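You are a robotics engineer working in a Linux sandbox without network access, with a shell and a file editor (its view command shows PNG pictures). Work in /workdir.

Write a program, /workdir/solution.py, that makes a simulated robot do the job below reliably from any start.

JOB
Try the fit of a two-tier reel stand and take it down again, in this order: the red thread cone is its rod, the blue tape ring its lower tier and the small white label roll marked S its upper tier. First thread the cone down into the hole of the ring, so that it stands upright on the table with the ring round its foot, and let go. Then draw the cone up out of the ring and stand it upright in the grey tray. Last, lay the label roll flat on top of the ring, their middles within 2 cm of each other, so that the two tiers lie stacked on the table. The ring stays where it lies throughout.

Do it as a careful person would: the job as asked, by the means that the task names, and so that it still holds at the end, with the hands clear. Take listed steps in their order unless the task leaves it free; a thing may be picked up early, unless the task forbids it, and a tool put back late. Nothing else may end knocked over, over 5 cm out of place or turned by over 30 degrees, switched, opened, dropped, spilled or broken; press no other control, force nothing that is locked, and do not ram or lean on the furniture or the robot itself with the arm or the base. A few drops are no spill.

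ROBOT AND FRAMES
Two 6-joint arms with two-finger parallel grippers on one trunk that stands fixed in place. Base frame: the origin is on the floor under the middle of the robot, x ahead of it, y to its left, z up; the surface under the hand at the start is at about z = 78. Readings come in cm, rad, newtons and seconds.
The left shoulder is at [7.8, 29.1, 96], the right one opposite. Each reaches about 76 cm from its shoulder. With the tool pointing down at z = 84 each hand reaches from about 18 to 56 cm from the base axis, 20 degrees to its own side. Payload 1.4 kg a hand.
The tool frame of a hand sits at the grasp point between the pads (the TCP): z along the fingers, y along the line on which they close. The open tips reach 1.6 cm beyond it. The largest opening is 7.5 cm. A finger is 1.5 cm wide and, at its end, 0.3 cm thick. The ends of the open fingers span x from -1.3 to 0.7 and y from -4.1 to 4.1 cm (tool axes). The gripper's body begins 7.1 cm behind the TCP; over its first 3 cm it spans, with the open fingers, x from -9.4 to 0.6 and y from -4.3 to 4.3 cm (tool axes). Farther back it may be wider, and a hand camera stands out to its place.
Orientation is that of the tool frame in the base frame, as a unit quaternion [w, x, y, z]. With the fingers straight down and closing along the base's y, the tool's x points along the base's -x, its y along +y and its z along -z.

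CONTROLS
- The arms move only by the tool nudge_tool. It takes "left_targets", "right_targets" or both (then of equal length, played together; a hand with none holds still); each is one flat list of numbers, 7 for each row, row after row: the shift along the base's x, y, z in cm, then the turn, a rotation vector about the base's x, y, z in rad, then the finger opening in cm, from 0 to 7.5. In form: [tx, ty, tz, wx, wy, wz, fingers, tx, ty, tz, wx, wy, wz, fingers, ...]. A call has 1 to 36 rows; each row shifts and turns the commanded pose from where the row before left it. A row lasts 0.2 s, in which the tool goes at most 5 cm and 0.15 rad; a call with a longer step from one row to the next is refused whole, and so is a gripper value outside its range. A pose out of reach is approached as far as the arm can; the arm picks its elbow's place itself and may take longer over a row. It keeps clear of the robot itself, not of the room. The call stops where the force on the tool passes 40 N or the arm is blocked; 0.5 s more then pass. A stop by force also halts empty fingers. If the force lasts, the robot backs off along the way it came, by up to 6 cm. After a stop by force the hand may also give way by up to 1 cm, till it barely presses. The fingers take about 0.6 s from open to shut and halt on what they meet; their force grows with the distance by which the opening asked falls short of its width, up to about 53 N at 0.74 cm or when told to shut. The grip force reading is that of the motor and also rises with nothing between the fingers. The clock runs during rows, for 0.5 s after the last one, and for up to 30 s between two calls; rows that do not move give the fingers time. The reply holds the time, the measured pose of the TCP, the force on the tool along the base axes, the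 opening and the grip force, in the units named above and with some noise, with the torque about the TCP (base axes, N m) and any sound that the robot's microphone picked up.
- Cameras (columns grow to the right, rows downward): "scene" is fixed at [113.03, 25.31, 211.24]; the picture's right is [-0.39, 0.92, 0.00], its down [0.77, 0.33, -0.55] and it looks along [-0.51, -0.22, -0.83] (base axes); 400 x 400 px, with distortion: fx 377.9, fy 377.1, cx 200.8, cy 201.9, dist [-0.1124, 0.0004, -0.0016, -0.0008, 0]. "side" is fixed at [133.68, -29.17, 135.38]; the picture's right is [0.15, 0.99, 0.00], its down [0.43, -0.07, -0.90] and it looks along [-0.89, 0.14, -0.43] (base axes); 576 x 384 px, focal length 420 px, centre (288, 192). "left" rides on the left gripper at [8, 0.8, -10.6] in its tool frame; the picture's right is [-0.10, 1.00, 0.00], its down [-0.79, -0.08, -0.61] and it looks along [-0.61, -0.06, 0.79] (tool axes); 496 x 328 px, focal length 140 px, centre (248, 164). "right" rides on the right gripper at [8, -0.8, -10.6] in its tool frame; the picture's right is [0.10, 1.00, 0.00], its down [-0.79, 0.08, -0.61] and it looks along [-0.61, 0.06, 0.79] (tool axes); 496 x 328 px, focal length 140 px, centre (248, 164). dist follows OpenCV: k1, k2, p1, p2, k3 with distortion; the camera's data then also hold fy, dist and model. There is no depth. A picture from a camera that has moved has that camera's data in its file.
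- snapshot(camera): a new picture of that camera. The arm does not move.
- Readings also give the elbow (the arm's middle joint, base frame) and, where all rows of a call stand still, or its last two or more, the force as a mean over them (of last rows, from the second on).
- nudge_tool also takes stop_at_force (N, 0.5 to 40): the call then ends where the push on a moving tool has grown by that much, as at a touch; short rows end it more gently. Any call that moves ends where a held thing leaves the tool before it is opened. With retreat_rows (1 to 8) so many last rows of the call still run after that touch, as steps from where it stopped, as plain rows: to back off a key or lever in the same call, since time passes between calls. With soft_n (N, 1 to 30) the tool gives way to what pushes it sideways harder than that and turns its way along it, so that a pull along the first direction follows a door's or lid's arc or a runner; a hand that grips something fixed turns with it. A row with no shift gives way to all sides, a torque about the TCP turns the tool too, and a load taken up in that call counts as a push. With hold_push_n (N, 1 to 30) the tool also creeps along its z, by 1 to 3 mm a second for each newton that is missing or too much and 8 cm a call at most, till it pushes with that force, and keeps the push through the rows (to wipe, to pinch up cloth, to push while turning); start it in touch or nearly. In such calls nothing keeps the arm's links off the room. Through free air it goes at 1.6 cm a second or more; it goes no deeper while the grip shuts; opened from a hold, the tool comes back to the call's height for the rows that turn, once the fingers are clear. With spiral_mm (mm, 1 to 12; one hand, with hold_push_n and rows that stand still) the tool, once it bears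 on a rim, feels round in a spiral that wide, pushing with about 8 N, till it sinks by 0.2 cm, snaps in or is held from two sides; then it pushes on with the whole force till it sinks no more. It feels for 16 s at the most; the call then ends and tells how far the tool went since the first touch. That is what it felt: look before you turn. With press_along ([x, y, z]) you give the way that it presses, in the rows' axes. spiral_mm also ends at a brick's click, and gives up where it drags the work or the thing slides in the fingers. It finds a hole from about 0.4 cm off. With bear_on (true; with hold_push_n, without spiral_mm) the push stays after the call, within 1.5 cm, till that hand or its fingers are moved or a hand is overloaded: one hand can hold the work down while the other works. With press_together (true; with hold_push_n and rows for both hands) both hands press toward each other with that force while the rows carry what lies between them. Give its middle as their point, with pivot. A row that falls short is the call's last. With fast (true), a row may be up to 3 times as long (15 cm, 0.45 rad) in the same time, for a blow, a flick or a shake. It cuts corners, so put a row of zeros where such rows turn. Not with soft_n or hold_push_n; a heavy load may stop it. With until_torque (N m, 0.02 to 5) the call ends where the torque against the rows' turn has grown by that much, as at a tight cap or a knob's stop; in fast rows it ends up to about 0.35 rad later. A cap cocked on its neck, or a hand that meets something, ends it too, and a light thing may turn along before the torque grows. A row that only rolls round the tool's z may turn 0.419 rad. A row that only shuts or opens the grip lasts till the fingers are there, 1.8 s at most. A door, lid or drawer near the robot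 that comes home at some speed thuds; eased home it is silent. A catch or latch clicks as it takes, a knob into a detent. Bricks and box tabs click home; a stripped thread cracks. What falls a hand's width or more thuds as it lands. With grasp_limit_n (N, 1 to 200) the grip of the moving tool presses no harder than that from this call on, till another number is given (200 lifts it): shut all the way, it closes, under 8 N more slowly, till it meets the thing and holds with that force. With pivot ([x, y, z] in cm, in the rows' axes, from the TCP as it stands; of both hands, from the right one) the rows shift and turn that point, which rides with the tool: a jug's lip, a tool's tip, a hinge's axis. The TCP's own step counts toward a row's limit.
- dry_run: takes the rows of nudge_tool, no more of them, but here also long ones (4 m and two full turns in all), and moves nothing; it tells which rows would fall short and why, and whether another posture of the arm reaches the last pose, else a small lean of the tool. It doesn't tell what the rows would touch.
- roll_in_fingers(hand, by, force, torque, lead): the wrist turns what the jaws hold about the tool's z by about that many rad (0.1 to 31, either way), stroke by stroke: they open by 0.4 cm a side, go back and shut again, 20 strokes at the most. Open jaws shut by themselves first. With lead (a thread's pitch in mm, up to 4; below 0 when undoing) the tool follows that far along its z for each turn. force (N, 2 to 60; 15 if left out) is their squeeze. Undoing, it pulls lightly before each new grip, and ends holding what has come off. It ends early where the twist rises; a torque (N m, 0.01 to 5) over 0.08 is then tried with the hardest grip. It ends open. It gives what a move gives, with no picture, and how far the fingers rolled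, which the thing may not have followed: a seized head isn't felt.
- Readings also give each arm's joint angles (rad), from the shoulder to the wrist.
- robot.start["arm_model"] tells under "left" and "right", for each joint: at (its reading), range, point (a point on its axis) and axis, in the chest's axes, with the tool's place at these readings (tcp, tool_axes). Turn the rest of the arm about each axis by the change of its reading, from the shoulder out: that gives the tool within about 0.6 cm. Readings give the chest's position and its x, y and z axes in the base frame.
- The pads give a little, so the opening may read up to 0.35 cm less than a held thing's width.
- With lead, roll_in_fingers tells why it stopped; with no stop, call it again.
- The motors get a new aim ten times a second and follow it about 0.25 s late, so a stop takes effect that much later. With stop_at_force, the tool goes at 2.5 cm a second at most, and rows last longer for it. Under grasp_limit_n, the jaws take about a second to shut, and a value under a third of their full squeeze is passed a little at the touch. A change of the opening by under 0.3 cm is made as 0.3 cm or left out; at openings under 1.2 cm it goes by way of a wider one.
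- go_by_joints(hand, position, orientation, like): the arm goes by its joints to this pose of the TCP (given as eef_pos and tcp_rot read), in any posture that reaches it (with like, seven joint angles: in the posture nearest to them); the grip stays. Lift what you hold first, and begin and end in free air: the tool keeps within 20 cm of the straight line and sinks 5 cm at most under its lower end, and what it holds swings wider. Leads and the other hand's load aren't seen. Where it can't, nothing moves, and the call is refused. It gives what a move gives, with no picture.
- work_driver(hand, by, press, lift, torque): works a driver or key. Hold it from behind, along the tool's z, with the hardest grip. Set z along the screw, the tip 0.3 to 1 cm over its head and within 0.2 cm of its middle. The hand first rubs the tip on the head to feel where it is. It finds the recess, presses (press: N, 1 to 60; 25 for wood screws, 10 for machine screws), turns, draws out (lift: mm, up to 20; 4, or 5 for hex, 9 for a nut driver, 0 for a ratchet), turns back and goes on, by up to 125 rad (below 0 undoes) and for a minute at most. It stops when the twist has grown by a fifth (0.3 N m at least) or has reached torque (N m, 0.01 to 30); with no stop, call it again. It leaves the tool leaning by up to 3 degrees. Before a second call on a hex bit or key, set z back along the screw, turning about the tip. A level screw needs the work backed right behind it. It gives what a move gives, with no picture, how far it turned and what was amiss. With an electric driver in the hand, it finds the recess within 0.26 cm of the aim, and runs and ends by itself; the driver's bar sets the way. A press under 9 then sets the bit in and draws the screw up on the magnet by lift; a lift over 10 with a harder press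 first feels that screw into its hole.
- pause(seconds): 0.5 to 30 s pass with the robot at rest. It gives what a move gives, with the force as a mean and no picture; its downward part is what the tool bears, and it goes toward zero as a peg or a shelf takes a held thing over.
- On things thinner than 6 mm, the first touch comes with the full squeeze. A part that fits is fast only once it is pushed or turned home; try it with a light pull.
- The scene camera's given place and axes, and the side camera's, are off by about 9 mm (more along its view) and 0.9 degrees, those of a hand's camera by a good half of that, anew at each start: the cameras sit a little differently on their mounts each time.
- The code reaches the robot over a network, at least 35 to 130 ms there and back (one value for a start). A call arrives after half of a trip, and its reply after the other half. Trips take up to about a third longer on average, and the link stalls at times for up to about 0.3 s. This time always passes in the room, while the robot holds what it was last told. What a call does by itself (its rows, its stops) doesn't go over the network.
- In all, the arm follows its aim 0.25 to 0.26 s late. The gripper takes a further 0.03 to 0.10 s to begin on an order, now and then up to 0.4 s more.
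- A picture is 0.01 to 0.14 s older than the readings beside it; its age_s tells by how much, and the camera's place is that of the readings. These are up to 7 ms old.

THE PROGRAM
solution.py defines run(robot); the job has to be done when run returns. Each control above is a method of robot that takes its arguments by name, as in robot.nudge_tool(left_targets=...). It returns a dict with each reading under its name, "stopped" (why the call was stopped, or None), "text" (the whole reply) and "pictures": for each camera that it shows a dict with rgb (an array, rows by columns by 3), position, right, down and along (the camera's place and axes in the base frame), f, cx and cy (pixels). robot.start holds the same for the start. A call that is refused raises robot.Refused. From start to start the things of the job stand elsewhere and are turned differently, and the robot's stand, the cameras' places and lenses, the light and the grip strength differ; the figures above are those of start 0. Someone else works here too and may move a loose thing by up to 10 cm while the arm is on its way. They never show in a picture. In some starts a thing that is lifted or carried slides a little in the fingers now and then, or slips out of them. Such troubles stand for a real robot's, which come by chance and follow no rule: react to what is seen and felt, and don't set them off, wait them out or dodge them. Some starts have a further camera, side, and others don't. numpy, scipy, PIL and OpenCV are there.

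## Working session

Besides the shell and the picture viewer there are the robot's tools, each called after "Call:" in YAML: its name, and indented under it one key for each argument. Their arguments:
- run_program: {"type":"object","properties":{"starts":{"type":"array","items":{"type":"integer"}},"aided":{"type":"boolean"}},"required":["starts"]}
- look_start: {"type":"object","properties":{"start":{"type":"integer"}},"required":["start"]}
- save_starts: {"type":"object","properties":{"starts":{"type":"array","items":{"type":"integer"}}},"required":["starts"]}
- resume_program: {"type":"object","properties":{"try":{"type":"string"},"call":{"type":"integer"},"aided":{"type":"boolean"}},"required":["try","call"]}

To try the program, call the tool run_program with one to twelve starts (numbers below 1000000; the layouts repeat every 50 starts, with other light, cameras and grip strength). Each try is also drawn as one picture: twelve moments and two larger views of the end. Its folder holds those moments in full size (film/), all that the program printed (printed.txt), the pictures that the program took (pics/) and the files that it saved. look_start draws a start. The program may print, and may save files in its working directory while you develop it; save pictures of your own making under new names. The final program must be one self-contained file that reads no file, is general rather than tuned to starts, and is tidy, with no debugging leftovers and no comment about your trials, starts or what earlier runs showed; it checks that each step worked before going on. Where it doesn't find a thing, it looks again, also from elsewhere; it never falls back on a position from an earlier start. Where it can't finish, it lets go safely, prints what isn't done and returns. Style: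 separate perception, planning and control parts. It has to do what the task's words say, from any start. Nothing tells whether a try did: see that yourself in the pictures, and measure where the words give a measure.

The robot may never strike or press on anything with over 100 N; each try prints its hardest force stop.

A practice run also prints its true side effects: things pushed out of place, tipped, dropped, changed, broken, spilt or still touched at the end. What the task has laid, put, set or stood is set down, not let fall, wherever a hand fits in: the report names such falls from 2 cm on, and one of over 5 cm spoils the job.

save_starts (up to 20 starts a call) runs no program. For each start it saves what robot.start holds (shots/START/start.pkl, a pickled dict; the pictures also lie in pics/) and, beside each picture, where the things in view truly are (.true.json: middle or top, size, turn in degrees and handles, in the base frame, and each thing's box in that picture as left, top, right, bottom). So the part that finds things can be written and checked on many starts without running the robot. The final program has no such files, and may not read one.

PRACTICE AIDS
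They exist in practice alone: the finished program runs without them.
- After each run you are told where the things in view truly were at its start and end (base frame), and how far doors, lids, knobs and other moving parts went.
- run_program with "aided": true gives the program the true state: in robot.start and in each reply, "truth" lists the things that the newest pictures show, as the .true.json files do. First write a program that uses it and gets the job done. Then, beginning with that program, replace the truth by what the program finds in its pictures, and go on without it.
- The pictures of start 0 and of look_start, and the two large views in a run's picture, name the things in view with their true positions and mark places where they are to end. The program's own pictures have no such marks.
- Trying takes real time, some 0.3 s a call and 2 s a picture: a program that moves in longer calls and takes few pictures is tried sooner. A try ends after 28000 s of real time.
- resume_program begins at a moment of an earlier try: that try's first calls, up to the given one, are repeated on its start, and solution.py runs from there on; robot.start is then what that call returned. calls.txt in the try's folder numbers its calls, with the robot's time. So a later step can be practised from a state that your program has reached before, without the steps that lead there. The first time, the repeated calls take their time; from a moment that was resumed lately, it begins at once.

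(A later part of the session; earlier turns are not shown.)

```bash
cd /workdir && cat src/b_percept.py
```

```text
# -------------------------------------------------------------------------------------------- perception

RED, BLUE, BRIGHT, COOL, GREY = range(5)          # colour layers in which edges are sought
LEAST_EDGE = np.array([6.0, 6.0, 8.0, 4.0, 4.0])  # grey levels per pixel, for each layer
CLOSE_RANGE = 30.0                                # from a hand camera, within which a fit is exact
FARTHEST_MOVE = 22.0                              # from where a thing was last seen
LEANING = 0.12                                    # rad, beyond which a thing does not stand on its foot


def camera_pose(picture):
    axes = np.stack([picture["right"], picture["down"], picture["along"]], 1)
    return Pose(picture["position"], Rotation.from_matrix(axes).as_matrix())


class View:
    """A picture with its camera, and a mask of what the robot or a nearer thing hides in it."""

    def __init__(self, picture):
        self.rgb = np.asarray(picture["rgb"], np.float32)
        self.camera = camera_pose(picture)
        self.focal = np.array([picture["f"], picture.get("fy", picture["f"])])
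        self.centre = np.array([picture["cx"], picture["cy"]])
        self.distortion = np.array(picture.get("dist", np.zeros(5)), float)
        self.size = np.array(self.rgb.shape[1::-1])
        self.hidden = np.zeros(self.rgb.shape[:2], np.uint8)
        red, green, blue = np.moveaxis(self.rgb, 2, 0)
        cool = 110 * np.log((blue + 10) / (red + 10))
        self.layers = np.stack([0.85 * red - 1.2 * green, blue - (red + green) / 2, (red + green + blue) / 3,
                                cool, -np.abs(cool + 9)])
        self.smooth = cv2.GaussianBlur(self.rgb, (0, 0), 0.8) + 3.0

    def project(self, points):
        local = (points - self.camera.position) @ self.camera.axes
        depth = np.maximum(local[..., 2], 0.5)
        x, y = local[..., 0] / depth, local[..., 1] / depth
        if self.distortion.any():
            k1, k2, p1, p2, k3 = self.distortion[:5]
            r2 = np.minimum(x * x + y * y, 1.5)
            gain = 1 + r2 * (k1 + r2 * (k2 + r2 * k3))
            x, y = (x * gain + 2 * p1 * x * y + p2 * (r2 + 2 * x * x),
                    y * gain + 2 * p2 * x * y + p1 * (r2 + 2 * y * y))
        return np.stack([x, y], -1) * self.focal + self.centre

    def point_at(self, pixel, z):
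        """Where the ray through a pixel meets a level plane, or None."""
        flat = (np.asarray(pixel, float) - self.centre) / self.focal
        flat = cv2.undistortPoints(flat.reshape(1, 1, 2), np.eye(3), self.distortion).ravel()
        ray = self.camera.axes @ [flat[0], flat[1], 1.0]
        depth = (z - self.camera.position[2]) / min(ray[2], -1e-9)
        return self.camera.position + depth * ray if 0 < depth < 400 else None

    def is_close(self, pose):
        return norm(pose.position - self.camera.position) < CLOSE_RANGE

    def lookup(self, image, pixels):
        index = np.clip(np.rint(pixels), 0, self.size - 1).astype(int)
        return image[index[..., 1], index[..., 0]]

    def shows(self, pixels):
        inside = np.all((pixels > 2) & (pixels < self.size - 3), -1)
        return inside & (self.lookup(self.hidden, pixels) == 0)

    def behind(self, parts):
        """This view, without what the convex hulls of these point sets cover."""
        mask = np.zeros_like(self.hidden)
        for points in parts:
            if np.min((points - self.camera.position) @ self.camera.axis) > 0.5:
                pixels = np.clip(np.rint(self.project(points)), -5000, 5000).astype(np.int32)
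                cv2.fillConvexPoly(mask, cv2.convexHull(pixels), 1)
        view = copy.copy(self)
        view.hidden = self.hidden | cv2.dilate(mask, np.ones((5, 5), np.uint8))
        return view


# An outline is an array of edge samples in a thing's own frame, as seen from an eye. Each row holds the point,
# the edge's direction, a direction toward the side on which the layer is higher, and that layer.

def edge_rows(points, along, higher, layer):
    rows = np.empty((len(points), 10))
    rows[:, :3], rows[:, 3:6], rows[:, 6:9], rows[:, 9] = points, along, higher, layer
    return rows


def line_edge(start, end, higher, layer, spacing=0.4):
    start, end = np.asarray(start, float), np.asarray(end, float)
    count = max(1, round(norm(end - start) / spacing))
    share = (np.arange(count)[:, None] + 0.5) / count
    return edge_rows(start + share * (end - start), unit(end - start), higher, layer)


def rim_edge(radius, z, layer, higher_inside=True, count=64):
    outward = circle(1.0, 0.0, count)
    return edge_rows(circle(radius, z, count), np.cross(UP, outward), -outward if higher_inside else outward, layer)


def faces_eye(lower, upper, eye, count=64):
    """Which parts of the band between two (radius, height) points of a round thing face the eye."""
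    return ((upper[1] - lower[1]) * (circle(1.0, 0.0, count) @ eye - lower[0])
            + (lower[0] - upper[0]) * (eye[2] - lower[1])) > 0


def round_silhouette(profile, eye, layer):
    """Silhouette of a convex round thing: a list of its rims, from the foot up, and then of its flanks."""
    closed = [(0.0, profile[0][1]), *profile, (0.0, profile[-1][1])]
    facing = [faces_eye(a, b, eye) for a, b in zip(closed, closed[1:])]
    edges = [rim_edge(*point, layer)[facing[i] != facing[i + 1]] for i, point in enumerate(profile)]
    for (r0, z0), (r1, z1) in zip(profile, profile[1:]):
        cosine = (r0 + (r1 - r0) / (z1 - z0) * (eye[2] - z0)) / max(norm(eye[:2]), 1e-6)
        if abs(cosine) < 0.98:
            for angle in np.arctan2(eye[1], eye[0]) + np.array([-1, 1]) * np.arccos(cosine):
                outward = np.array([np.cos(angle), np.sin(angle), 0.0])
                edges.append(line_edge(r0 * outward + z0 * UP, r1 * outward + z1 * UP, -outward, layer))
    return edges


def cone_outline(eye):
    """The border of the red thread, which the white neck breaks at the top and the white foot hides from below."""
    toward_eye = unit(level(eye))
    edges = round_silhouette(CONE_PROFILE, eye, RED)
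    if eye[2] < CONE_PROFILE[0][1]:
        foot = rim_edge(*CONE_PROFILE[0], RED)
        foot[:, 6:9] = UP
        edges[:2] = [foot[foot[:, :3] @ toward_eye > 1.5]]
    rows = np.vstack(edges)
    is_by_neck = (np.abs(rows[:, :3] @ np.cross(UP, toward_eye)) < 1.6) & (rows[:, 2] > CONE_PROFILE[2][1] - 0.01)
    collar = rim_edge(*CONE_PROFILE[3], RED, higher_inside=False, count=24)
    collar[:, 6:9] -= 0.5 * UP
    is_shown = faces_eye(*CONE_PROFILE[2:], eye, 24) & (collar[:, :3] @ toward_eye > 0.6)
    return np.vstack([rows[~is_by_neck], collar[is_shown]])


def ring_outline(eye):
    profile = ((RING_RADIUS, 0.0), (RING_RADIUS, RING_HEIGHT))
    near_rim = rim_edge(*profile[1], BRIGHT)[faces_eye(*profile, eye)]
    core = rim_edge(RING_BLUE_RADIUS, RING_HEIGHT, BLUE, higher_inside=False)
    return np.vstack([*round_silhouette(profile, eye, BLUE), near_rim, core])


def roll_outline(eye):
    """The white top with its hole; seen from low down, the grey printed wall instead of the top's far rim."""
    profile = ((ROLL_RADIUS, 0.0), (ROLL_RADIUS, ROLL_HEIGHT))
    elevation = np.arctan2(eye[2] - ROLL_HEIGHT, norm(eye[:2]))
    rim = rim_edge(*profile[1], BRIGHT)
    hole = rim_edge(ROLL_HOLE_RADIUS, ROLL_HEIGHT, BRIGHT, higher_inside=False, count=20)
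    if elevation > 0.45:
        return np.vstack([rim, hole])
    foot, _, *flanks = round_silhouette(profile, eye, GREY)
    rim[:, 6:9] = UP
    return np.vstack([rim[faces_eye(*profile, eye)], foot, *flanks] + [hole] * int(elevation > 0.15))


def tray_sides():
    """Start, end and outward direction of each side of the tray's foot."""
    corners = np.array([[1, 1, 0], [-1, 1, 0], [-1, -1, 0], [1, -1, 0]]) * np.append(TRAY_HALF, 0.0)
    return [(a, b, unit(np.cross(b - a, UP))) for a, b in zip(corners, np.roll(corners, -1, 0))]


def tray_outline(eye):
    """The foot of the near walls and, counting for less, the rim of the far ones."""
    edges = []
    for start, end, outward in tray_sides():
        height, spacing = (0.0, 0.45) if (eye - start) @ outward > 0 else (TRAY_HEIGHT, 0.9)
        edges.append(line_edge(start + height * UP, end + height * UP, -outward, COOL, spacing)[1:-1])
    return np.vstack(edges)


def finger_lines(opening, side):
    """The outer and the inner silhouette line of one finger, in the tool frame."""
    z, thickness, slope_x = FINGER_SECTIONS.T
    outer = np.stack([np.full_like(z, FINGER_FACE), side * (opening / 2 + thickness), z], 1)
    inner = np.stack([slope_x, np.full_like(z, side * opening / 2), z], 1)
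    return outer, inner


def gripper_outline(opening):
    edges = []
    for side in (-1, 1):
        outer, inner = finger_lines(opening, side)
        for line, away in ((outer, side), (inner[:7], -side)):
            edges += [line_edge(a, b, [0, away, 0], BRIGHT, spacing=0.25) for a, b in zip(line, line[1:])]
        tip = [FINGER_FACE, side * (opening / 2 + 0.1), FINGER_TIP]
        edges.append(edge_rows([tip] * 3, [0, 1, 0], [0, 0, 1], BRIGHT))
    return np.vstack(edges)


def gripper_parts(opening):
    """Point sets whose hulls cover the fingers and the gripper's body, in the tool frame."""
    parts = [np.array([[x, y, z] for x in (FINGER_FACE, -9.4) for y in (-6.0, 6.0) for z in (-6.5, -13.0)])]
    for side in (-1, 1):
        outer, inner = finger_lines(opening, side)
        tip = [FINGER_FACE, side * opening / 2, FINGER_TIP]
        root = [[FINGER_FACE, side * (opening / 2 + y), -7.0] for y in (0.0, 3.2)]
        parts += [np.vstack([tip, outer[:5], inner[:5]]), np.vstack([outer[4:], inner[4:], root])]
    return parts


@dataclass
class Fit:
    pose: Pose
    covariance: np.ndarray  # of the shift (base axes) and the turn (own axes)
    support: float          # share of the outline's samples in view that lie on an edge
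    seen: float             # share of the outline that is in view

    @property
    def merit(self):
        return self.support * self.seen ** 0.3


def seek_edges(view, rows, pose, reach):
    """For each outline sample in view: the nearest strong edge across it, its normal, and whether there is one."""
    points = pose.apply(rows[:, :3])
    pixels = view.project(points)
    along = unit(view.project(points + 0.01 * rows[:, 3:6] @ pose.axes.T) - pixels)
    higher = view.project(points + 0.01 * rows[:, 6:9] @ pose.axes.T) - pixels
    normal = along[:, ::-1] * [-1, 1]
    normal *= np.where(np.sum(normal * higher, 1) < 0, -1, 1)[:, None]
    step, margin = 0.25, 8
    offsets = np.arange(-reach / step - margin, reach / step + margin + 1) * step
    probes = (pixels[:, None, None] + offsets[:, None, None] * normal[:, None, None]
              + np.array([-0.7, 0.0, 0.7])[:, None] * along[:, None, None])
    layer = np.broadcast_to(rows[:, 9, None, None], probes.shape[:-1])
    profile = map_coordinates(view.layers, [layer, probes[..., 1], probes[..., 0]], order=1, mode="nearest")
    slope = gaussian_filter1d(profile.mean(2), 2.5, axis=1, order=1, mode="nearest") / step
    is_peak = (slope >= np.roll(slope, 1, 1)) & (slope > np.roll(slope, -1, 1)) & (np.abs(offsets) <= reach)
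    best = np.argmax(is_peak * slope / (1 + (offsets / reach) ** 2), 1).clip(1, len(offsets) - 2)
    index = np.arange(len(rows))
    before, peak, after = (slope[index, best + k] for k in (-1, 0, 1))
    offset = offsets[best] + step * 0.5 * np.clip((before - after) / (before - 2 * peak + after - 1e-9), -1, 1)
    edges = pixels + offset[:, None] * normal
    found = is_peak[index, best] & (peak > LEAST_EDGE[rows[:, 9].astype(int)]) & view.shows(edges)
    return edges, normal, found


def fit_outline(view, outline, guess, spread, reaches=(6, 4, 2, 2)):
    """Shift and turn a thing till its outline lies on the picture's edges; spread is how far it may be off."""
    spread = np.maximum(np.array(spread, float), 1e-5)
    change, pose = np.zeros(6), guess
    for reach in reaches:
        rows = outline(pose.inverse().apply(view.camera.position))
        in_view = view.shows(view.project(pose.apply(rows[:, :3])))
        if in_view.sum() < 12:
            return None
        edges, normal, found = seek_edges(view, rows[in_view], pose, reach)
        local, edges, normal = rows[in_view][found, :3], edges[found], normal[found]
        for _ in range(5):
            points = pose.apply(local)
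            pixels = view.project(points)
            miss = np.sum((pixels - edges) * normal, 1)
            pull = np.stack([np.sum((view.project(points + 0.01 * e) - pixels) * normal, 1) / 0.01
                             for e in np.eye(3)], 1)
            jacobian = np.hstack([pull, np.cross(local, pull @ pose.axes)])
            weight = 1 / (1 + (miss / (0.25 * reach)) ** 2) / (0.5 * reach) ** 2
            covariance = np.linalg.inv(jacobian.T @ (jacobian * weight[:, None]) + np.diag(spread ** -2))
            change -= covariance @ (jacobian.T @ (weight * miss) + change / spread ** 2)
            pose = Pose(guess.position + change[:3], guess.axes @ turn(change[3:]))
    return Fit(pose, covariance, np.sum(np.abs(miss) < 0.9) / in_view.sum(), in_view.mean())


def in_work_area(place):
    return bool(np.all((place[:2] > WORK_AREA[0]) & (place[:2] < WORK_AREA[1])))


def colour_patches(view, channel, ratio, height, width):
    """Places on the table of the patches in which one colour channel prevails and that are of a likely size."""
    others = np.delete(view.smooth, channel, 2).max(2)
    mask = (view.smooth[..., channel] > ratio * others + 6) & (view.hidden == 0)
    mask = cv2.morphologyEx(mask.astype(np.uint8), cv2.MORPH_CLOSE, np.ones((3, 3), np.uint8))
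    count, labels, stats, _ = cv2.connectedComponentsWithStats(mask)
    places = []
    for label in sorted(range(1, count), key=lambda i: -stats[i, cv2.CC_STAT_AREA])[:10]:
        hull = cv2.moments(cv2.convexHull(cv2.findNonZero((labels == label).astype(np.uint8))))
        if hull["m00"] < 30:
            continue
        place = view.point_at([hull["m10"] / hull["m00"], hull["m01"] / hull["m00"]], TABLE_Z + height)
        if place is not None and in_work_area(place):
            depth = (place - view.camera.position) @ view.camera.axis
            if 0.3 < np.sqrt(hull["m00"]) * depth / view.focal[0] / width < 2.2:
                places.append(at_height(place, TABLE_Z))
    return places[:4]


def table_grid(spacing):
    x, y = (np.arange(low, high, spacing) for low, high in WORK_AREA.T)
    return np.stack(np.meshgrid(x, y, [TABLE_Z], indexing="ij"), -1).reshape(-1, 3)


def best_places(places, scores, least, count=3):
    """Indices of the best scores, each a few cm from the better ones."""
    scores, chosen = scores.copy(), []
    while len(chosen) < count and len(scores) and scores.max() > least:
        chosen.append(int(np.argmax(scores)))
        scores[np.linalg.norm(places - places[chosen[-1]], axis=1) < 4.0] = -np.inf
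    return chosen


def leaning_poses(point, height, lean, count):
    """Poses that lean in each direction, with the point at this height on their axis."""
    return [Pose(point - height * axes[:, 2], axes) for axes in map(turn, circle(lean, 0.0, count))]


def cone_guesses(view):
    """Upright at each red patch, then leaning or lying there."""
    for lean, middle_z, count in ((0.0, CONE_MIDDLE, 1), (0.4, 5.8, 6), (1.7, 3.2, 12)):
        for place in colour_patches(view, 0, 1.9, middle_z, 7.5):
            yield from leaning_poses(place + middle_z * UP, CONE_MIDDLE, lean, count)


def ring_guesses(view):
    return [Pose(place) for place in colour_patches(view, 2, 1.3, 1.3, 10.0)]


def disc_places(view, z):
    """Places at this height where a bright disc with a dark middle stands out from its surroundings."""
    places = level(table_grid(0.5)) + z * UP
    places = places[view.shows(view.project(places))]
    brightness = np.log(view.smooth.mean(2))
    hole, face, around = (view.lookup(brightness, view.project(places[:, None] + circle(r, 0.0, n)))
                          for r, n in ((0.0, 1), (2.7, 12), (5.8, 12)))
    dimmest = np.sort(face, 1)[:, 1]
    scores = np.minimum(dimmest - hole[:, 0], 2 * (dimmest - np.median(around, 1)))
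    return places[best_places(places, scores, 0.2)]


def roll_guesses(view):
    """Upright on the table, then on top of the ring, then leaning on it."""
    for lean, rise, count in ((0.0, 0.0, 1), (0.0, RING_HEIGHT, 1), (0.4, 1.3, 6)):
        for place in disc_places(view, TABLE_Z + rise + ROLL_HEIGHT):
            yield from leaning_poses(place, ROLL_HEIGHT, lean, count)


def tray_guesses(view):
    """Places and turns at which a cool grey box stands out from the warmer table all round."""
    red, green, blue = np.log(np.moveaxis(view.smooth, 2, 0))
    coolness, brightness = blue - red, green
    greyish = (np.abs(coolness) < 0.45) & (np.abs(green - red) < 0.35)
    places = table_grid(1.5)
    places = places[view.shows(view.project(places))]
    scores = []
    yaws = np.arange(18) * np.pi / 18
    for yaw in yaws:
        axes, contrast, valid = turn(yaw * UP), [], []
        for start, end, outward in tray_sides():
            line = (start + np.linspace(0.12, 0.88, 5)[:, None] * (end - start)) @ axes.T
            outward = axes @ outward
            far = (view.camera.position - places - line[0]) @ outward < 0
            line = places[:, None] + line + (TRAY_HEIGHT * far)[:, None, None] * UP
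            inner, outer = view.project(line - 1.3 * outward), view.project(line + 1.3 * outward)
            step = view.lookup(coolness, inner) - view.lookup(coolness, outer)
            lighter = view.lookup(brightness, inner) > view.lookup(brightness, outer) - 0.4
            contrast.append(np.clip(step / 0.3, -1, 1) * view.lookup(greyish, inner) * lighter)
            valid.append(view.shows(inner) & view.shows(outer))
        contrast, valid = np.hstack(contrast), np.hstack(valid)
        scores.append(np.sum(contrast * valid, 1) / np.maximum(valid.sum(1), 14))
    scores = np.array(scores)
    return [Pose(places[i], turn(yaws[np.argmax(scores[:, i])] * UP))
            for i in best_places(places, scores.max(0), 0.4)]


def round_hull(profile):
    return [np.vstack([circle(radius, z, 24) for radius, z in profile])]


def ring_walls():
    rims = np.stack([circle(r, z, 16) for r in (RING_HOLE_RADIUS, RING_RADIUS) for z in (0.0, RING_HEIGHT)], 1)
    return list(np.concatenate([rims, np.roll(rims, 1, 0)], 1))


def tray_walls():
    return [np.array([a, b, a + TRAY_HEIGHT * UP, b + TRAY_HEIGHT * UP]) for a, b, _ in tray_sides()]


@dataclass(frozen=True, eq=False)
class Thing:
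    name: str
    radius: float
    height: float
    parts: list           # point sets whose hulls make it up
    outline: Callable
    guesses: Callable
    least_support: float  # see Fit
    least_seen: float = 0.25
    is_round: bool = True


CONE = Thing("thread cone", CONE_RADIUS, CONE_HEIGHT,
             round_hull(((CONE_FOOT_RADIUS, 0.0), *CONE_PROFILE, (1.3, CONE_HEIGHT))), cone_outline, cone_guesses, 0.65)
RING = Thing("tape ring", RING_RADIUS, RING_HEIGHT, ring_walls(), ring_outline, ring_guesses, 0.6)
ROLL = Thing("label roll", ROLL_RADIUS, ROLL_HEIGHT, round_hull(((ROLL_RADIUS, 0.0), (ROLL_RADIUS, ROLL_HEIGHT))),
             roll_outline, roll_guesses, 0.6)
TRAY = Thing("tray", norm(TRAY_HALF), TRAY_HEIGHT, tray_walls(), tray_outline, tray_guesses, 0.55, 0.8, False)
THINGS = (CONE, ROLL, RING, TRAY)


def fit_thing(view, thing, guess, rise=0.0, lean=0.0, reaches=(6, 4, 2, 2)):
    """Fit a thing near a guess; it may also be higher or lower by about rise, and lean by about lean."""
    if guess.lean > LEANING:
        rise, lean, reaches = rise + 1.0, lean + 0.2, (8, *reaches)
    spread = [3.0, 3.0, rise] + ([lean, lean, 0.0] if thing.is_round else [0.0, 0.0, 0.2])
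    fit = fit_outline(view, thing.outline, guess, spread, reaches)
    return fit if fit and fit.support >= thing.least_support and fit.seen >= thing.least_seen else None


def find_thing(view, thing, guess=None, rise=0.0, lean=0.0):
    """Fit a thing where it is expected, or else where it may have been moved to. None if it is not in view."""
    fits = [guess and fit_thing(view, thing, guess, rise, lean)]
    if fits[0] and fits[0].support > 0.85:
        return fits[0]
    for place in thing.guesses(view):
        if not guess or norm(place.position - guess.position) < FARTHEST_MOVE:
            fits.append(fit_thing(view, thing, place, rise, lean))
            if fits[-1] and fits[-1].merit > 0.9:
                break
    return max(filter(None, fits), key=lambda fit: fit.merit, default=None)


def rough_pose(picture, thing):
    """About where a fixed camera shows a thing, or None."""
    fit = find_thing(View(picture), thing, None, rise=1.0, lean=0.02)
    trace("survey", thing.name, fit and fit.pose.position, fit and fit.support)  #DBG
    return fit and upright(fit.pose, TABLE_Z)


def fit_held(view, thing, guess, tool):
    """Fit a held thing. It lies as before unless the picture shows that it has slid down or swung."""
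    pivot = guess.inverse().apply(tool.position)

    def outline(eye):
        rows = thing.outline(eye + pivot)
        rows[:, :3] -= pivot
        return rows

    def fit_from(slide, swing, give, reaches):
        start = Pose(tool.position - slide * guess.axis, turn(swing * tool.axes[:, 1]) @ guess.axes)
        fit = fit_outline(view, outline, start, give * np.array([0.3, 0.3, 0.4, 0.06, 0.06, 0.0]), reaches)
        if fit and fit.support >= thing.least_support and fit.seen >= thing.least_seen:
            fit.pose = fit.pose @ Pose(-pivot)
            return fit
        return None

    kept = fit_from(0.0, 0.0, 0.08, (3, 2))
    free = fit_from(0.0, 0.0, 1.0, (8, 5, 3, 2, 2))
    if free and free.support > 0.9 and free.seen > 0.55:
        return free
    if kept and kept.support > max(0.7, free.support - 0.15 if free else 0.0):
        return kept
    starts = [(slide, swing) for slide in (0.0, 1.0, 2.0, 3.2) for swing in (0.0, -0.2, 0.2, -0.4, 0.4)]
    starts += [(0.0, swing) for swing in (-0.6, 0.6, -0.8, 0.8)]
    fits = [kept] + [fit_from(slide, swing, 1.0, (8, 5, 3, 2, 2)) for slide, swing in starts]
    return max(filter(None, fits), key=lambda fit: fit.merit, default=None)


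class HandEye:
    """How one hand and its camera truly lie, given what the motors read.

    The camera's mount is measured on the fingers. The tool's turn and height errors are tracked by a Kalman
    filter, from things that are known to stand upright on the table.
    """

    def __init__(self, picture, reading):
        self.given_mount = reading.inverse() @ camera_pose(picture)
        self.mount = self.given_mount
        self.is_calibrated = False
        self.error = np.zeros(4)  # turn about the tool's axes, height
        self.covariance = np.diag([0.06, 0.06, 0.06, 1.0]) ** 2

    def true_pose(self, reading):
        return Pose(reading.position + self.error[3] * UP, reading.axes @ turn(self.error[:3]))

    def reading_for(self, pose):
        return Pose(pose.position - self.error[3] * UP, pose.axes @ turn(-self.error[:3]))

    def reading_of(self, picture):
        return camera_pose(picture) @ self.given_mount.inverse()

    def camera(self, reading):
        return self.true_pose(reading) @ self.mount

    def calibrate(self, picture, opening):
        view = View(picture)
        view.camera = self.given_mount
        rows = gripper_outline(opening)
        fit = fit_outline(view, lambda _eye: rows, Pose(np.zeros(3)), [0.5] * 3 + [0.006] * 3, (16, 10, 6, 3, 2, 2))
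        if fit and fit.support > 0.8:
            self.mount, self.is_calibrated = fit.pose.inverse() @ self.given_mount, True
        trace("mount", fit.pose.position, np.degrees(turn_vector(fit.pose.axes)), fit.support)  #DBG

    def drift(self, distance, angle):
        """The errors change as the arm moves."""
        turned, risen = 0.001 + 0.0003 * distance + 0.02 * angle, 0.05 + 0.015 * distance + 0.6 * angle
        self.covariance += np.diag([turned, turned, turned, risen]) ** 2

    def doubt(self):
        """How much higher or lower, and how far aslant, an upright thing may seem."""
        lean = np.sqrt(np.max(np.diag(self.covariance)[:3]))
        return 0.8 + np.sqrt(self.covariance[3, 3]) + 15 * lean, 0.05 + lean

    def level_by(self, thing, fit, floor, reading, is_close):
        """Whether a thing can be standing upright at this height. If so, and if it is close, learn from it."""
        tool = self.true_pose(reading)
        arm = fit.pose.position - tool.position
        miss = np.array([fit.pose.position[2] - floor, *turn_between(UP, fit.pose.axis)[:2]])
        effect = np.column_stack([np.vstack([np.cross(arm, UP) @ tool.axes, tool.axes[:2]]), [1, 0, 0]])
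        slack = 0.02 if thing is CONE else 0.008
        noise = fit.covariance[2:5, 2:5] + np.diag([7 * slack + 0.006 * norm(arm), slack, slack]) ** 2
        surprise = miss @ np.linalg.solve(effect @ self.covariance @ effect.T + noise, miss)
        trace("   level", miss * [1, 57.3, 57.3], "sd", np.sqrt(np.diag(noise)) * [1, 57.3, 57.3], "chi", surprise)  #DBG
        if not is_close:
            return surprise < 25 or thing is RING
        if surprise > 16:
            if thing is not RING or fit.support < 0.9:
                return False
            self.covariance += np.diag([0.03, 0.03, 0.03, 0.5]) ** 2  # nothing lifts the ring, so the error is here
        gain = self.covariance @ effect.T @ np.linalg.inv(effect @ self.covariance @ effect.T + noise)
        self.error -= gain @ miss
        self.covariance -= gain @ effect @ self.covariance
        return True


class Table:
    """Where the things were last seen."""

    def __init__(self):
        self.poses = {}

    def survey(self, pictures, thing):
        """Note about where the fixed cameras show a thing. If none does, its place is unknown."""
        self.poses.pop(thing, None)
        pose = next(filter(None, (rough_pose(picture, thing) for picture in pictures)), None)
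        if pose:
            self.poses[thing] = pose

    def locate_tray(self, pictures):
        """Place the tray by how the fixed cameras show it to lie from the ring, which a hand has seen from close."""
        before, ring, exact, rough = self.poses[TRAY], self.poses[RING], [], []
        for picture in pictures:
            tray, mark = rough_pose(picture, TRAY), rough_pose(picture, RING)
            if tray and mark and norm(ring.position - mark.position) < 5.0:
                exact.append(tray.shifted(ring.position - mark.position))
            elif tray:
                rough.append(tray)
        self.poses[TRAY] = min(exact or rough or [before], key=lambda pose: norm(pose.position - before.position))
        trace("tray at", self.poses[TRAY].position, len(exact), len(rough))  #DBG

    def floor_under(self, thing, place):
        """The height at which a thing would stand at this place."""
        if thing in (RING, TRAY):
            return TABLE_Z
        ring, tray = self.poses.get(RING), self.poses.get(TRAY)
        off_ring = norm(level(place - ring.position)) if ring else np.inf
        if off_ring < 7.3 and (thing is ROLL or off_ring > 2.4):
            return TABLE_Z + RING_HEIGHT
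        if tray and np.all(np.abs(tray.inverse().apply(place)[:2]) < TRAY_HALF - 1.5):
            return TABLE_Z + TRAY_FLOOR
        return TABLE_Z

    def clear_view(self, view, thing):
        """The view without what other things may hide of this one."""
        if thing not in self.poses:
            return view
        place = self.poses[thing].position
        toward_eye = unit(level(view.camera.position - place))
        parts = [pose.apply(part) for other, pose in self.poses.items() if other is not thing for part in other.parts]
        return view.behind([part for part in parts if np.max((part - place) @ toward_eye) > 0.5
                            and np.max(part[:, 2]) > place[2] + 0.5 * (thing is ROLL) * ROLL_HEIGHT])

    def observe(self, view, eye, reading, wanted, held):
        """Update the things from a hand camera's view, seeking the wanted ones all over the table.

        Returns a dict of the things seen, which tells for each whether it stands upright on its floor.
        """
        standing, in_camera = {}, {}
        for thing in THINGS:
            guess = self.poses.get(thing)
            clear = self.clear_view(view, thing)
            rise, lean = eye.doubt()
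            if thing is held:
                fit = fit_held(clear, thing, guess, eye.true_pose(reading))
            elif thing in wanted:
                fit = find_thing(clear, thing, guess, rise, lean)
            elif guess and thing.is_round and view.is_close(guess):
                fit = fit_thing(clear, thing, guess, rise, lean)
                fit = fit if fit and fit.support > 0.8 and fit.seen > 0.5 else None
            else:
                continue
            if not fit:
                continue
            trace("  saw", thing.name, fit.pose.position, "lean %.1f sup %.2f seen %.2f" % (np.degrees(fit.pose.lean), fit.support, fit.seen))  #DBG
            self.poses[thing], in_camera[thing] = fit.pose, view.camera.inverse() @ fit.pose
            floor = self.floor_under(thing, fit.pose.position)
            standing[thing] = thing is TRAY or (
                thing is not held and eye.level_by(thing, fit, floor, reading, view.is_close(fit.pose)))
            view.camera = eye.camera(reading)
        for thing, pose in in_camera.items():
            self.poses[thing] = pose = view.camera @ pose
            if standing[thing]:
                pose = upright(pose, self.floor_under(thing, pose.position))
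                fit = fit_thing(self.clear_view(view, thing), thing, pose, reaches=(3, 2))
                self.poses[thing] = fit.pose if fit else pose
        return standing
```

```bash
cd /workdir && cat src/c_plan.py
```

```text
# ---------------------------------------------------------------------------------------------- planning

TOOL_DOWN = np.diag([-1.0, 1.0, -1.0])
WRIST_IN_TOOL = np.array([-4.4, 0.0, -24.0])
SHOULDER_OFFSET, SHOULDER_Z = 2.0, 96.0
WRIST_REACH = 50.4                       # from the shoulder, with the elbow still a little bent
WRIST_NEAREST = 20.0                     # and with the elbow not quite folded
WRIST_ROLL = 1.8                         # either way
USUAL_TILT, MOST_TILT = 0.42, 0.98       # of the tool, outward from straight down
TRAVEL_Z = 98.0
CLEARANCE = 1.4                          # under a carried thing
CONE_GRIP_HEIGHT = 7.4
LYING_OPENING = 6.2
PINCH = np.array([-0.55, 0.0, 0.0])      # midway between the edges of the fingers, in the tool frame
ROLL_GRIP_OPENING = 5.2
FINGER_SPAN_IN_HOLE = 2.0
WEDGE_ANGLE = np.radians(21)             # between the tool's z and the middle line of a finger


class ArmPlanner:
    """Poses for one arm. The tool leans away from the arm's base, so that the fingers close level."""

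    def __init__(self, base, eye):
        self.base, self.eye = level(np.array(base, float)), eye

    def outward(self, place):
        return unit(level(place - self.base))

    def pose(self, position, tilt):
        outward = self.outward(position)
        return Pose(position, turn(np.arctan2(outward[1], outward[0]) * UP) @ turn([0.0, -tilt, 0.0]) @ TOOL_DOWN)

    def polar(self, distance, bearing, z, tilt):
        return self.pose(self.base + [distance * np.cos(bearing), distance * np.sin(bearing), z], tilt)

    def stretch(self, pose):
        """How far the wrist is from the shoulder."""
        wrist = self.eye.reading_for(pose).apply(WRIST_IN_TOOL)
        return np.hypot(norm(level(wrist - self.base)) - SHOULDER_OFFSET, wrist[2] - SHOULDER_Z)

    def reaches(self, pose):
        return self.stretch(pose) < WRIST_REACH

    def tilt_for(self, positions, least=USUAL_TILT):
        """The least tilt with which the hand reaches all these positions."""
        return next((tilt for tilt in np.arange(least, MOST_TILT, 0.017)
                     if all(self.reaches(self.pose(position, tilt)) for position in positions)), MOST_TILT)

    def most_tilt(self, position):
        return next((tilt for tilt in np.arange(MOST_TILT, 0.0, -0.05)
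                     if self.stretch(self.pose(position, tilt)) > WRIST_NEAREST), 0.0)

    def lookout(self, place, back=11.0, z=TRAVEL_Z):
        position = at_height(place - back * self.outward(place), z)
        return self.pose(position, self.tilt_for([position], least=0.52))

    def cone_grip(self, cone, tilt):
        return self.pose(cone.position + CONE_GRIP_HEIGHT * cone.axis + 0.2 * self.outward(cone.position), tilt)

    def points_inward(self, cone):
        """Whether a lying cone's neck points so far toward the arm that the wrist cannot roll behind its foot."""
        return unit(level(cone.axis)) @ self.outward(cone.position) < np.cos(WRIST_ROLL)

    def lying_grip(self, cone, tilt, height, aside):
        """Across a toppled cone, at this height along it, with both fingertips clear of what it lies on."""
        place = cone.apply([0.0, 0.0, height])
        along = self.pose(place, tilt).axis
        closing = unit(np.cross(cone.axis, along)) * (-1 if self.points_inward(cone) else 1)
        axes = np.column_stack([np.cross(closing, along), closing, along])
        grip = Pose(place + aside * closing - axes @ PINCH, axes)
        lowest = min(grip.apply(part)[:, 2].min() for part in gripper_parts(LYING_OPENING)[1:])
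        return grip.shifted(max(place[2] - 2.0 - lowest, 0.0) / along[2] * along)

    def lying_choice(self, poses):
        """The tilt, height and offset of the lying grip that leaves most room beside the fingers."""
        cone = poses[CONE]
        least = USUAL_TILT if self.points_inward(cone) else 0.0
        tilt = min(self.tilt_for([cone.apply([0.0, 0.0, 9.4]) + 4.0 * UP], least), 0.7)
        tips = [[x, y * (LYING_OPENING / 2 + 0.3), 1.0] for x in (-0.8, FINGER_FACE) for y in (-1, 1)]

        def room(choice):
            points = self.lying_grip(cone, *choice).apply(tips)
            return min([0.6] + [gaps(other, pose, points).min() for other, pose in poses.items() if other is not CONE])

        return max(((tilt, height, aside) for height in (9.6, 10.1, 8.8) for aside in (0.0, -0.45, 0.45)), key=room)

    def righting_path(self, cone, tool, floor):
        """Tool poses that tip a cone up over the edge of its foot.

        The wrist turns with it as far as it can. For the rest it swings between the fingers, at first by its
        weight and then by the friction of the floor, on which the edge is pressed.
        """
        swing = turn_between(cone.axis, UP)
        heel = cone.position + CONE_FOOT_RADIUS * np.cross(cone.axis, unit(swing))
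        lever, pivot = tool.apply(PINCH) - heel, at_height(heel, floor)
        end = pivot + turn(swing) @ lever
        is_neck_by_camera = cone.axis @ tool.axes[:, 0] > 0
        usual = self.pose(end, self.tilt_for([end], least=0.0) if is_neck_by_camera else self.most_tilt(end)).axes
        spin = turn_between(turn(swing) @ tool.axes[:, 1], usual[:, 1])
        slip = turn_vector((turn(spin) @ turn(swing) @ tool.axes).T @ usual)
        count = 2 + int(cone.lean / 0.35)
        for share in np.arange(1, count + 1) / count:
            press = 0.8 * ((1 - share) * cone.lean < 0.7)
            tip = turn(share * spin) @ turn(share * swing)
            axes = tip @ tool.axes @ turn(share * slip)
            yield Pose(pivot + tip @ lever - press * UP - axes @ PINCH, axes)

    def roll_grip(self, roll, tilt):
        """One finger in the core hole, as deep as its wedge allows, and the other outside the wall."""
        depth, corner_ahead = finger_in_hole(tilt)
        hole = roll.apply([0.0, 0.0, ROLL_HEIGHT])
        axes = turn(turn_between(UP, roll.axis)) @ self.pose(hole, tilt).axes
        corner = hole - depth * roll.axis + corner_ahead * np.cross(axes[:, 1], roll.axis)
        return Pose(corner - axes @ [FINGER_FACE, -(ROLL_GRIP_OPENING / 2 + 0.1), FINGER_TIP], axes)

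    def carrying(self, grip, foot, tilt):
        """The tool pose that brings a held thing's foot to this place; grip is its pose in the tool frame.

        The thing is kept upright, unless the place is only reached with a little more tilt.
        """
        axes = self.pose(foot, tilt).axes
        slant = turn_between(axes @ grip.axis, UP)
        axes = turn(unit(slant) * np.clip(norm(slant) - 0.02, 0.0, 0.3)) @ axes
        for _ in range(15):
            pose = Pose(foot - axes @ grip.position, axes)
            if self.reaches(pose):
                break
            axes = axes @ turn([0.0, -0.015, 0.0])
        return pose


def finger_in_hole(tilt):
    """How deep the lowest corner of a tilted finger goes into the roll's hole, and how far ahead of its middle."""
    depths = np.arange(0.6, 1.9, 0.05)
    z, _, slope_x = FINGER_SECTIONS.T
    rise, out = np.array([[np.sin(tilt), np.cos(tilt)], [np.cos(tilt), -np.sin(tilt)]]) @ [FINGER_FACE - slope_x, FINGER_TIP - z]
    behind, ahead = depths * np.tan(tilt), np.maximum.accumulate(np.interp(depths, rise, out))
    last = np.flatnonzero(behind + ahead < FINGER_SPAN_IN_HOLE)[-1]
    return depths[last], (behind[last] - ahead[last]) / 2 - 0.08


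def gaps(thing, pose, points):
    """How far these points lie from a thing's wall, seen from above."""
    local = np.abs(pose.inverse().apply(level(points) + pose.position[2] * UP)[:, :2])
    if thing.is_round:
        return np.linalg.norm(local, axis=1) - thing.radius
    beyond = local - TRAY_HALF
    return np.linalg.norm(np.maximum(beyond, 0.0), axis=1) - np.minimum(beyond.max(1), 0.0)


def carry_height(thing, start, end, poses):
    """The lowest height of a carried thing's foot that clears all that stands along its way."""
    way = start + np.linspace(0, 1, 40)[:, None] * (end - start)
    return CLEARANCE + max([TABLE_Z] + [pose.position[2] + other.height for other, pose in poses.items()
                                        if other is not thing and gaps(other, pose, way).min() < thing.radius + 3.5])


def eased_shares(distance, angle, step):
    """Shares of a move for its rows, with a gentle start and end."""
    for count in range(1, 200):
        weights = np.minimum(np.minimum(np.arange(count) + 1, count - np.arange(count)), 3)
        shares = weights / weights.sum()
        if shares.max() * distance <= step and shares.max() * angle <= 0.1:
            break
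    return shares
```

```bash
cd /workdir && sed -n 1,420p src/d_control.py
```

```text
# ----------------------------------------------------------------------------------------------- control

FREE_STEP, CARRY_STEP, FINE_STEP = 3.5, 1.8, 0.6  # cm in a row
GUARD_FORCE = 28.0
MOST_ROWS = 36
JOINT_SLACK = 4.5  # how far the command may run ahead before the hand begins to follow
TOUCH_STALL = 1.3  # and how far once it has followed, before that counts as a touch
FIRST_LEG, LONGEST_LEG = 1.5, 6.0
TOPPLED = 0.7      # rad of lean, beyond which the cone is stood up before it is picked
SQUEEZE = {CONE: 30.0, ROLL: 45.0}
SWING_SQUEEZE = 5.2
LOWERING = {       # the height that a load passes only when it is in line, and how closely
    (CONE, RING): (RING_HEIGHT + 0.5, 0.17), (CONE, TRAY): (3.0, 1.0), (ROLL, RING): (0.7, 0.3)}
ATTEMPTS = 16


class Hand:
    """One arm with its gripper and camera. Its poses are true ones, not those that the motors read."""

    def __init__(self, robot, side):
        self.robot, self.side = robot, side
        self.reading, self.width = self.read(robot.start)
        self.eye = HandEye(robot.start["pictures"][side], self.reading)
        base = np.array(robot.start["arm_model"][side]["point"][0]) + robot.start["chest position"]
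        self.plan = ArmPlanner(base, self.eye)
        self.opening = FULL_OPENING
        self.lead = np.zeros(6)  # of the command over the reading: the joints are soft and stick
        self.held = self.grip = None    # the thing in the fingers and its pose in the tool frame
        self.tilt = self.origin = None  # of the tool as it took the thing, and where that stood

    def read(self, reply):
        w, x, y, z = reply[self.side + "_tcp_rot"]
        pose = Pose(reply[self.side + "_eef_pos"], Rotation.from_quat([x, y, z, w]).as_matrix())
        return pose, reply[self.side + "_gripper_width"]

    @property
    def tool(self):
        return self.eye.true_pose(self.reading)

    @property
    def load(self):
        """The pose of the held thing."""
        return self.tool @ self.grip

    def carrying(self, foot):
        return self.plan.carrying(self.grip, foot, self.tilt)

    def way_to(self, reading):
        return np.append(reading.position - self.reading.position, turn_vector(reading.axes @ self.reading.axes.T))

    def send(self, steps, **options):
        """Play these shifts and turns of the command."""
        rows = [float(value) for step in steps for value in (*step, self.opening)]
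        try:
            reply = self.robot.nudge_tool(**{self.side + "_targets": rows}, **options)
        except self.robot.Refused as refusal:
            raise Setback(str(refusal))
        reading, self.width = self.read(reply)
        moved = self.way_to(reading)
        self.eye.drift(norm(moved[:3]), norm(moved[3:]))
        self.reading = reading
        limit = np.array([1.8] * 3 + [0.06] * 3)
        self.lead = np.zeros(6) if reply["stopped"] else np.clip(self.lead + np.sum(steps, 0) - moved, -limit, limit)
        trace(" send", np.sum(steps, 0)[:3], "moved", moved[:3], "lead", self.lead[:3], "F", reply[self.side + "_wrist_force"], "w", self.width, reply[self.side + "_grasp_force"], reply["stopped"] or "", {k: v for k, v in reply.items() if "sound" in k or "heard" in k} or "", "t", reply["time_s"])  #DBG
        if self.held and reply[self.side + "_grasp_force"] < 2.0:
            thing, self.held = self.held, None
            raise Setback(f"the {thing.name} has slipped out of the fingers")
        if reply["stopped"]:
            raise Setback(reply["stopped"])

    def move(self, goal, step=FINE_STEP):
        """Go straight to a pose. A short move counts on the joints' lag staying as it is."""
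        way = self.way_to(self.eye.reading_for(goal))
        if norm(way[:3]) > 6.0 and not self.held:
            way -= self.lead
        steps = eased_shares(norm(way[:3]), norm(way[3:]), step)[:, None] * way
        options = {"stop_at_force": GUARD_FORCE} if step <= FINE_STEP else {}
        for first in range(0, len(steps), MOST_ROWS):
            self.send(steps[first:first + MOST_ROWS], **options)

    def guide(self, goal_now, back, stride, gate=0.0, tolerance=np.inf):
        """Feed the hand along a line to a goal in short moves, correcting sideways in each.

        goal_now gives the goal anew before each move, and back is the line's direction from it. The hand passes
        the gate, a distance before the goal, only when it is within the tolerance of the line. Where it meets
        something it eases off. Returns how far it has stayed short.
        """
        stall, most_stall = 0.0, JOINT_SLACK
        for _ in range(30):
            goal = goal_now()
            offset = self.tool.position - goal.position
            to_go = offset @ back
            aside = norm(offset - to_go * back)
            trace("guide to_go", to_go, "aside", aside, "stall", stall)  #DBG
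            if to_go < 0.15:
                return 0.0
            target = max(to_go - min(stride, max(0.6, 0.6 * abs(to_go - gate), gate - to_go + 0.6)), 0.0)
            if aside > tolerance and to_go > gate - 0.35:
                target = max(target, min(gate, to_go))
            before = self.tool.position
            self.move(goal.shifted(target * back))
            asked, made = to_go - target, (before - self.tool.position) @ back
            if asked > 0.1 and made > 0.6 * asked:
                stall, most_stall = 0.0, TOUCH_STALL
            else:
                stall += asked - made
            if stall > most_stall:
                self.move(self.tool.shifted(0.8 * stall * back))
                trace("touch at", to_go - made)  #DBG
                return to_go - made
        raise Setback("the hand does not come into line")

    def lift(self, height):
        """Go straight up, in short moves while the joints take up their slack."""
        goal = self.tool.shifted(height * UP)
        if self.guide(lambda: goal, -UP, 1.2, gate=height) > 1.0:
            raise Setback("the hand does not rise")

    def travel(self, goal):
        """Take the empty hand to a pose, over all that stands on the table."""
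        if self.tool.position[2] < TRAVEL_Z - 3.0 and norm(level(goal.position - self.tool.position)) > 8.0:
            self.move(self.plan.lookout(self.tool.position, back=3.0), CARRY_STEP)
        self.move(goal, FREE_STEP)

    def set_fingers(self, opening, **options):
        self.opening = opening
        self.send(np.zeros((3, 6)), **options)

    def grasp(self, thing, pose, force, widths):
        self.set_fingers(0.0, grasp_limit_n=force)
        if not widths[0] < self.width < widths[1]:
            raise Setback(f"the grip missed the {thing.name}")
        self.held, self.grip, self.origin = thing, self.tool.inverse() @ pose, pose.position

    def set_down(self):
        """Go straight down till the load rests on something."""
        lowest = min(self.load.apply(part)[:, 2].min() for part in self.held.parts)
        goal = self.tool.shifted((TABLE_Z - lowest) * UP)
        self.guide(lambda: goal, UP, 1.0)

    def let_go(self, thing):
        """Open the fingers and draw them clear of a thing."""
        self.held = None
        if thing is ROLL:
            self.set_fingers(ROLL_GRIP_OPENING)
            self.lift(2.5)
        else:
            self.set_fingers(FULL_OPENING)
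            self.move(self.tool.shifted(-5.0 * self.tool.axis))
        self.move(self.tool.shifted(4.0 * UP - 4.0 * self.plan.outward(self.tool.position)), CARRY_STEP)

    def picture(self):
        picture = self.robot.snapshot(camera=self.side)["pictures"][self.side]
        self.reading = self.eye.reading_of(picture)
        return picture

    def view(self):
        view = View(self.picture())
        view.camera = self.eye.camera(self.reading)
        return view.behind([self.tool.apply(part) for part in gripper_parts(self.width)])

    def calibrate(self):
        """Hold the fingers up against the wall to see how the camera sits."""
        for bearing, tilt in ((0.0, 70), (-0.2, 80), (0.2, 62)):
            if not self.eye.is_calibrated:
                self.travel(self.plan.polar(42.0, bearing, 104.0, np.radians(tilt)))
                self.eye.calibrate(self.picture(), self.width)
        if not self.eye.is_calibrated:
            raise Failure(f"the {self.side} camera does not show the fingers")

    def park(self):
        self.travel(self.plan.polar(27.0, np.sign(self.plan.base[1]) * 0.5, 103.0, np.radians(20)))


class Job:
    def __init__(self, robot):
        self.robot = robot
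        self.left, self.right = Hand(robot, "left"), Hand(robot, "right")
        self.table = Table()
        self.poses = self.table.poses
        self.fixed_cameras = [name for name in ("scene", "side") if name in robot.start["pictures"]]
        for thing in THINGS:
            self.table.survey([robot.start["pictures"][name] for name in self.fixed_cameras], thing)

    # Looking

    def fixed_pictures(self):
        return [self.robot.snapshot(camera=name)["pictures"][name] for name in self.fixed_cameras]

    def look(self, hand, *wanted):
        """Take a picture with a hand's camera. Returns the things seen, and whether each stands upright."""
        view = hand.view()
        if hand.held:
            self.poses[hand.held] = hand.load
        seen = self.table.observe(view, hand.eye, hand.reading, wanted, hand.held)
        if hand.held in seen:
            hand.grip = hand.tool.inverse() @ self.poses[hand.held]
        trace_look(self, hand, view, seen)  #DBG
        return seen

    def seek(self, hand, thing, *others):
        """Bring a thing into view of the empty hand, from elsewhere if need be. Returns what the hand then sees."""
        for bearing in (None, None, 0.0, -0.45, 0.45, -0.9, 0.9, None):
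            if bearing is not None:
                hand.travel(hand.plan.polar(32.0, bearing, 104.0, np.radians(25)))
            elif thing in self.poses:
                hand.travel(hand.plan.lookout(self.poses[thing].position))
            seen = self.look(hand, thing, *others)
            if thing in seen:
                return seen
            self.table.survey(self.fixed_pictures(), thing)
        raise Failure(f"the {thing.name} was not found")

    def watch(self, hand, thing):
        """The pose of a thing that the hand is closing in on."""
        before = self.poses[thing].position
        if thing not in self.look(hand, thing):
            raise Setback(f"the {thing.name} is out of sight")
        if norm(self.poses[thing].position - before) > 2.5:
            raise Setback(f"the {thing.name} has moved")
        return self.poses[thing]

    def is_placed(self, hand, thing, base, *wanted):
        """Whether a thing that was let go is seen to stand in or on the base."""
        for _ in range(2):
            place = self.poses[base].position
            self.poses[thing] = Pose(at_height(place, self.table.floor_under(thing, place)))
            stands = self.seek(hand, thing, *wanted)[thing]
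            if base is TRAY:
                self.table.locate_tray(self.fixed_pictures())
            offset = self.poses[base].inverse().apply(self.poses[thing].position)[:2]
            trace("placed?", stands, offset)  #DBG
            if stands and (np.all(np.abs(offset) < TRAY_HALF) if base is TRAY else norm(offset) < 1.4):
                return True
        return False

    # Picking up

    def pick(self, hand, thing, base):
        """Take a thing, with a tilt of the tool at which the hand also reaches the base."""
        z = TABLE_Z + 5.0 + (CONE_GRIP_HEIGHT if thing is CONE else ROLL_HEIGHT)
        hand.tilt = tilt = hand.plan.tilt_for([at_height(self.poses[end].position, z) for end in (thing, base)])
        trace("== put", thing.name, base.name, "tilt", np.degrees(tilt))  #DBG
        outward = hand.plan.outward(self.poses[thing].position)
        if thing is CONE:
            opening, widths, grip_for = FULL_OPENING, (4.2, 6.4), hand.plan.cone_grip
            back, distance, gate, tolerance, short = unit(UP - outward), 9.0, 5.5, 0.45, 1.0
        else:
            opening, widths, grip_for = ROLL_GRIP_OPENING, (2.8, 4.6), hand.plan.roll_grip
            back = unit(turn(turn_between(UP, self.poses[thing].axis)) @ (UP - np.tan(tilt - WEDGE_ANGLE) * outward))
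            distance, gate, tolerance, short = 6.5, finger_in_hole(tilt)[0] + 0.5, 0.2, 0.4
        hand.set_fingers(opening)
        hand.move(grip_for(self.poses[thing], tilt).shifted(distance * back), CARRY_STEP)
        if hand.guide(lambda: grip_for(self.watch(hand, thing), tilt), back, 2.5, gate, tolerance) > short:
            raise Setback(f"the fingers do not get round the {thing.name}")
        hand.grasp(thing, self.poses[thing], SQUEEZE[thing], widths)
        self.look(hand)

    def stand_up(self, hand):
        """Take the toppled cone lightly near its top, tip it up onto its foot and let go."""
        choice = hand.plan.lying_choice(self.poses)
        trace("== stand up", *choice)  #DBG
        grip = hand.plan.lying_grip(self.poses[CONE], *choice)
        hand.set_fingers(LYING_OPENING)
        hand.move(grip.shifted(-10.0 * grip.axis), CARRY_STEP)
        if hand.guide(lambda: hand.plan.lying_grip(self.watch(hand, CONE), *choice), -grip.axis, 2.5, 4.5, 0.3) > 1.3:
            raise Setback("the fingers do not get round the toppled cone")
        hand.grasp(CONE, self.poses[CONE], SWING_SQUEEZE, (3.8, 5.9))
        try:
            self.tip_up(hand)
        finally:
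            hand.let_go(CONE)

    def tip_up(self, hand):
        """Swing the held cone onto its foot. If it sticks in the fingers, lay it back where it was."""
        start = hand.tool
        for _ in range(3):
            floor = self.table.floor_under(CONE, hand.load.position)
            height = hand.load.inverse().apply(hand.tool.apply(PINCH))[2]
            for pose in hand.plan.righting_path(hand.load, hand.tool, floor):
                hand.move(pose)
            hand.grip = hand.tool.inverse() @ Pose(hand.tool.apply(PINCH) - height * UP)
            if CONE not in self.look(hand) or hand.load.lean > 0.8:
                hand.move(start)
                return
            if hand.load.lean < 0.2:
                break
        hand.set_down()

    # Setting down

    def carry(self, hand, place_now, *wanted):
        """Lift the load just clear of what stands along the way, and take it over a place in short legs."""
        z, leg = TABLE_Z, FIRST_LEG
        for _ in range(30):
            foot, place = hand.load.position, place_now()
            way = level(place - foot)
            if norm(way) < 1.0:
                return
            z = max(z, carry_height(hand.held, foot, place, self.poses))
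            if foot[2] < z - 0.8:
                hand.lift(z - foot[2])
                leg = FIRST_LEG
            else:
                hand.move(hand.carrying(at_height(foot + min(leg, norm(way)) * unit(way), z)))
                leg = min(2 * leg, LONGEST_LEG)
            self.look(hand, *wanted)
        raise Setback("the hand does not get to its place")

    def lower(self, hand, base, *wanted):
        """Lower the load into or onto the middle of the base."""
        gate, tolerance = LOWERING[hand.held, base]

        def goal_now():
            before = self.poses[base].position
            is_unseen = not set(wanted) <= set(self.look(hand, *wanted))
            place = self.poses[base].position
            floor = self.table.floor_under(hand.held, place)
            if norm(place - before) > 2.5 or (is_unseen and hand.load.position[2] > floor + gate + 0.3):
                raise Setback(f"the {base.name} is not where it was")
            return hand.carrying(at_height(place, floor))

        if hand.guide(goal_now, UP, 1.5, gate, tolerance) > 1.2:
            raise Setback(f"the {hand.held.name} does not come down")

    def recover(self, hand, thing, *wanted):
        """After a setback: take a firm hold of what is still held and lift it free, or get the fingers clear."""
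        if hand.held:
            hand.set_fingers(0.0, grasp_limit_n=SQUEEZE[thing])
            hand.lift(1.5)
            self.look(hand, *wanted)
        else:
            hand.let_go(thing)

    def put(self, hand, thing, base):
        """Take a thing and set it down in or on a base, till it is seen to stand there."""
        wanted = () if base is TRAY else (base,)  # a hand's camera sees too little of the tray from over it
        is_set_down = is_troubled = False
        for attempt in range(ATTEMPTS):
            try:
                if is_troubled:
                    self.recover(hand, thing, *wanted)
                    is_troubled = False
                if not hand.held:
                    if is_set_down and self.is_placed(hand, thing, base, *wanted):
                        return
                    is_set_down = False
                    hand.calibrate()
                    if base not in self.poses or (wanted and attempt == 0):
                        self.seek(hand, base)
                    self.seek(hand, thing, *wanted)
                    if thing is CONE and self.poses[CONE].lean > TOPPLED:
                        self.stand_up(hand)
                        continue
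                    self.pick(hand, thing, base)
                self.carry(hand, lambda: self.poses[base].position, *wanted)
                if base is TRAY:
                    self.table.locate_tray(self.fixed_pictures())
                    self.carry(hand, lambda: self.poses[base].position)
                self.lower(hand, base, *wanted)
                is_set_down = True
                hand.let_go(thing)
            except Setback as setback:
                trace("!! SETBACK", setback)  #DBG
                is_troubled = True
        raise Failure(f"the {thing.name} could not be set down at the {base.name}")

    def withdraw(self, hand):
        """Set down what a hand still holds where it was taken from, and take the hand away."""
        thing = hand.held
        if thing:
            with suppress(Setback):
                self.carry(hand, lambda: hand.origin)
            with suppress(Setback):
                if hand.held:
                    hand.set_down()
            with suppress(Setback):
                hand.let_go(thing)
        with suppress(Setback):
            hand.park()


def run(robot):
    job = Job(robot)
    steps = [(job.left, CONE, RING, "thread the cone into the ring"),
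             (job.left, CONE, TRAY, "stand the cone in the tray"),
             (job.right, ROLL, RING, "lay the label roll on the ring")]
    working = job.right
    for index, (hand, thing, base, _) in enumerate(steps):
        if hand is not working:
            job.withdraw(working)
            working = hand
        try:
            job.put(hand, thing, base)
        except Failure as failure:
            print(f"Stopped, because {failure}. Not done:", "; ".join(step[-1] for step in steps[index:]))
            break
    job.withdraw(working)
```

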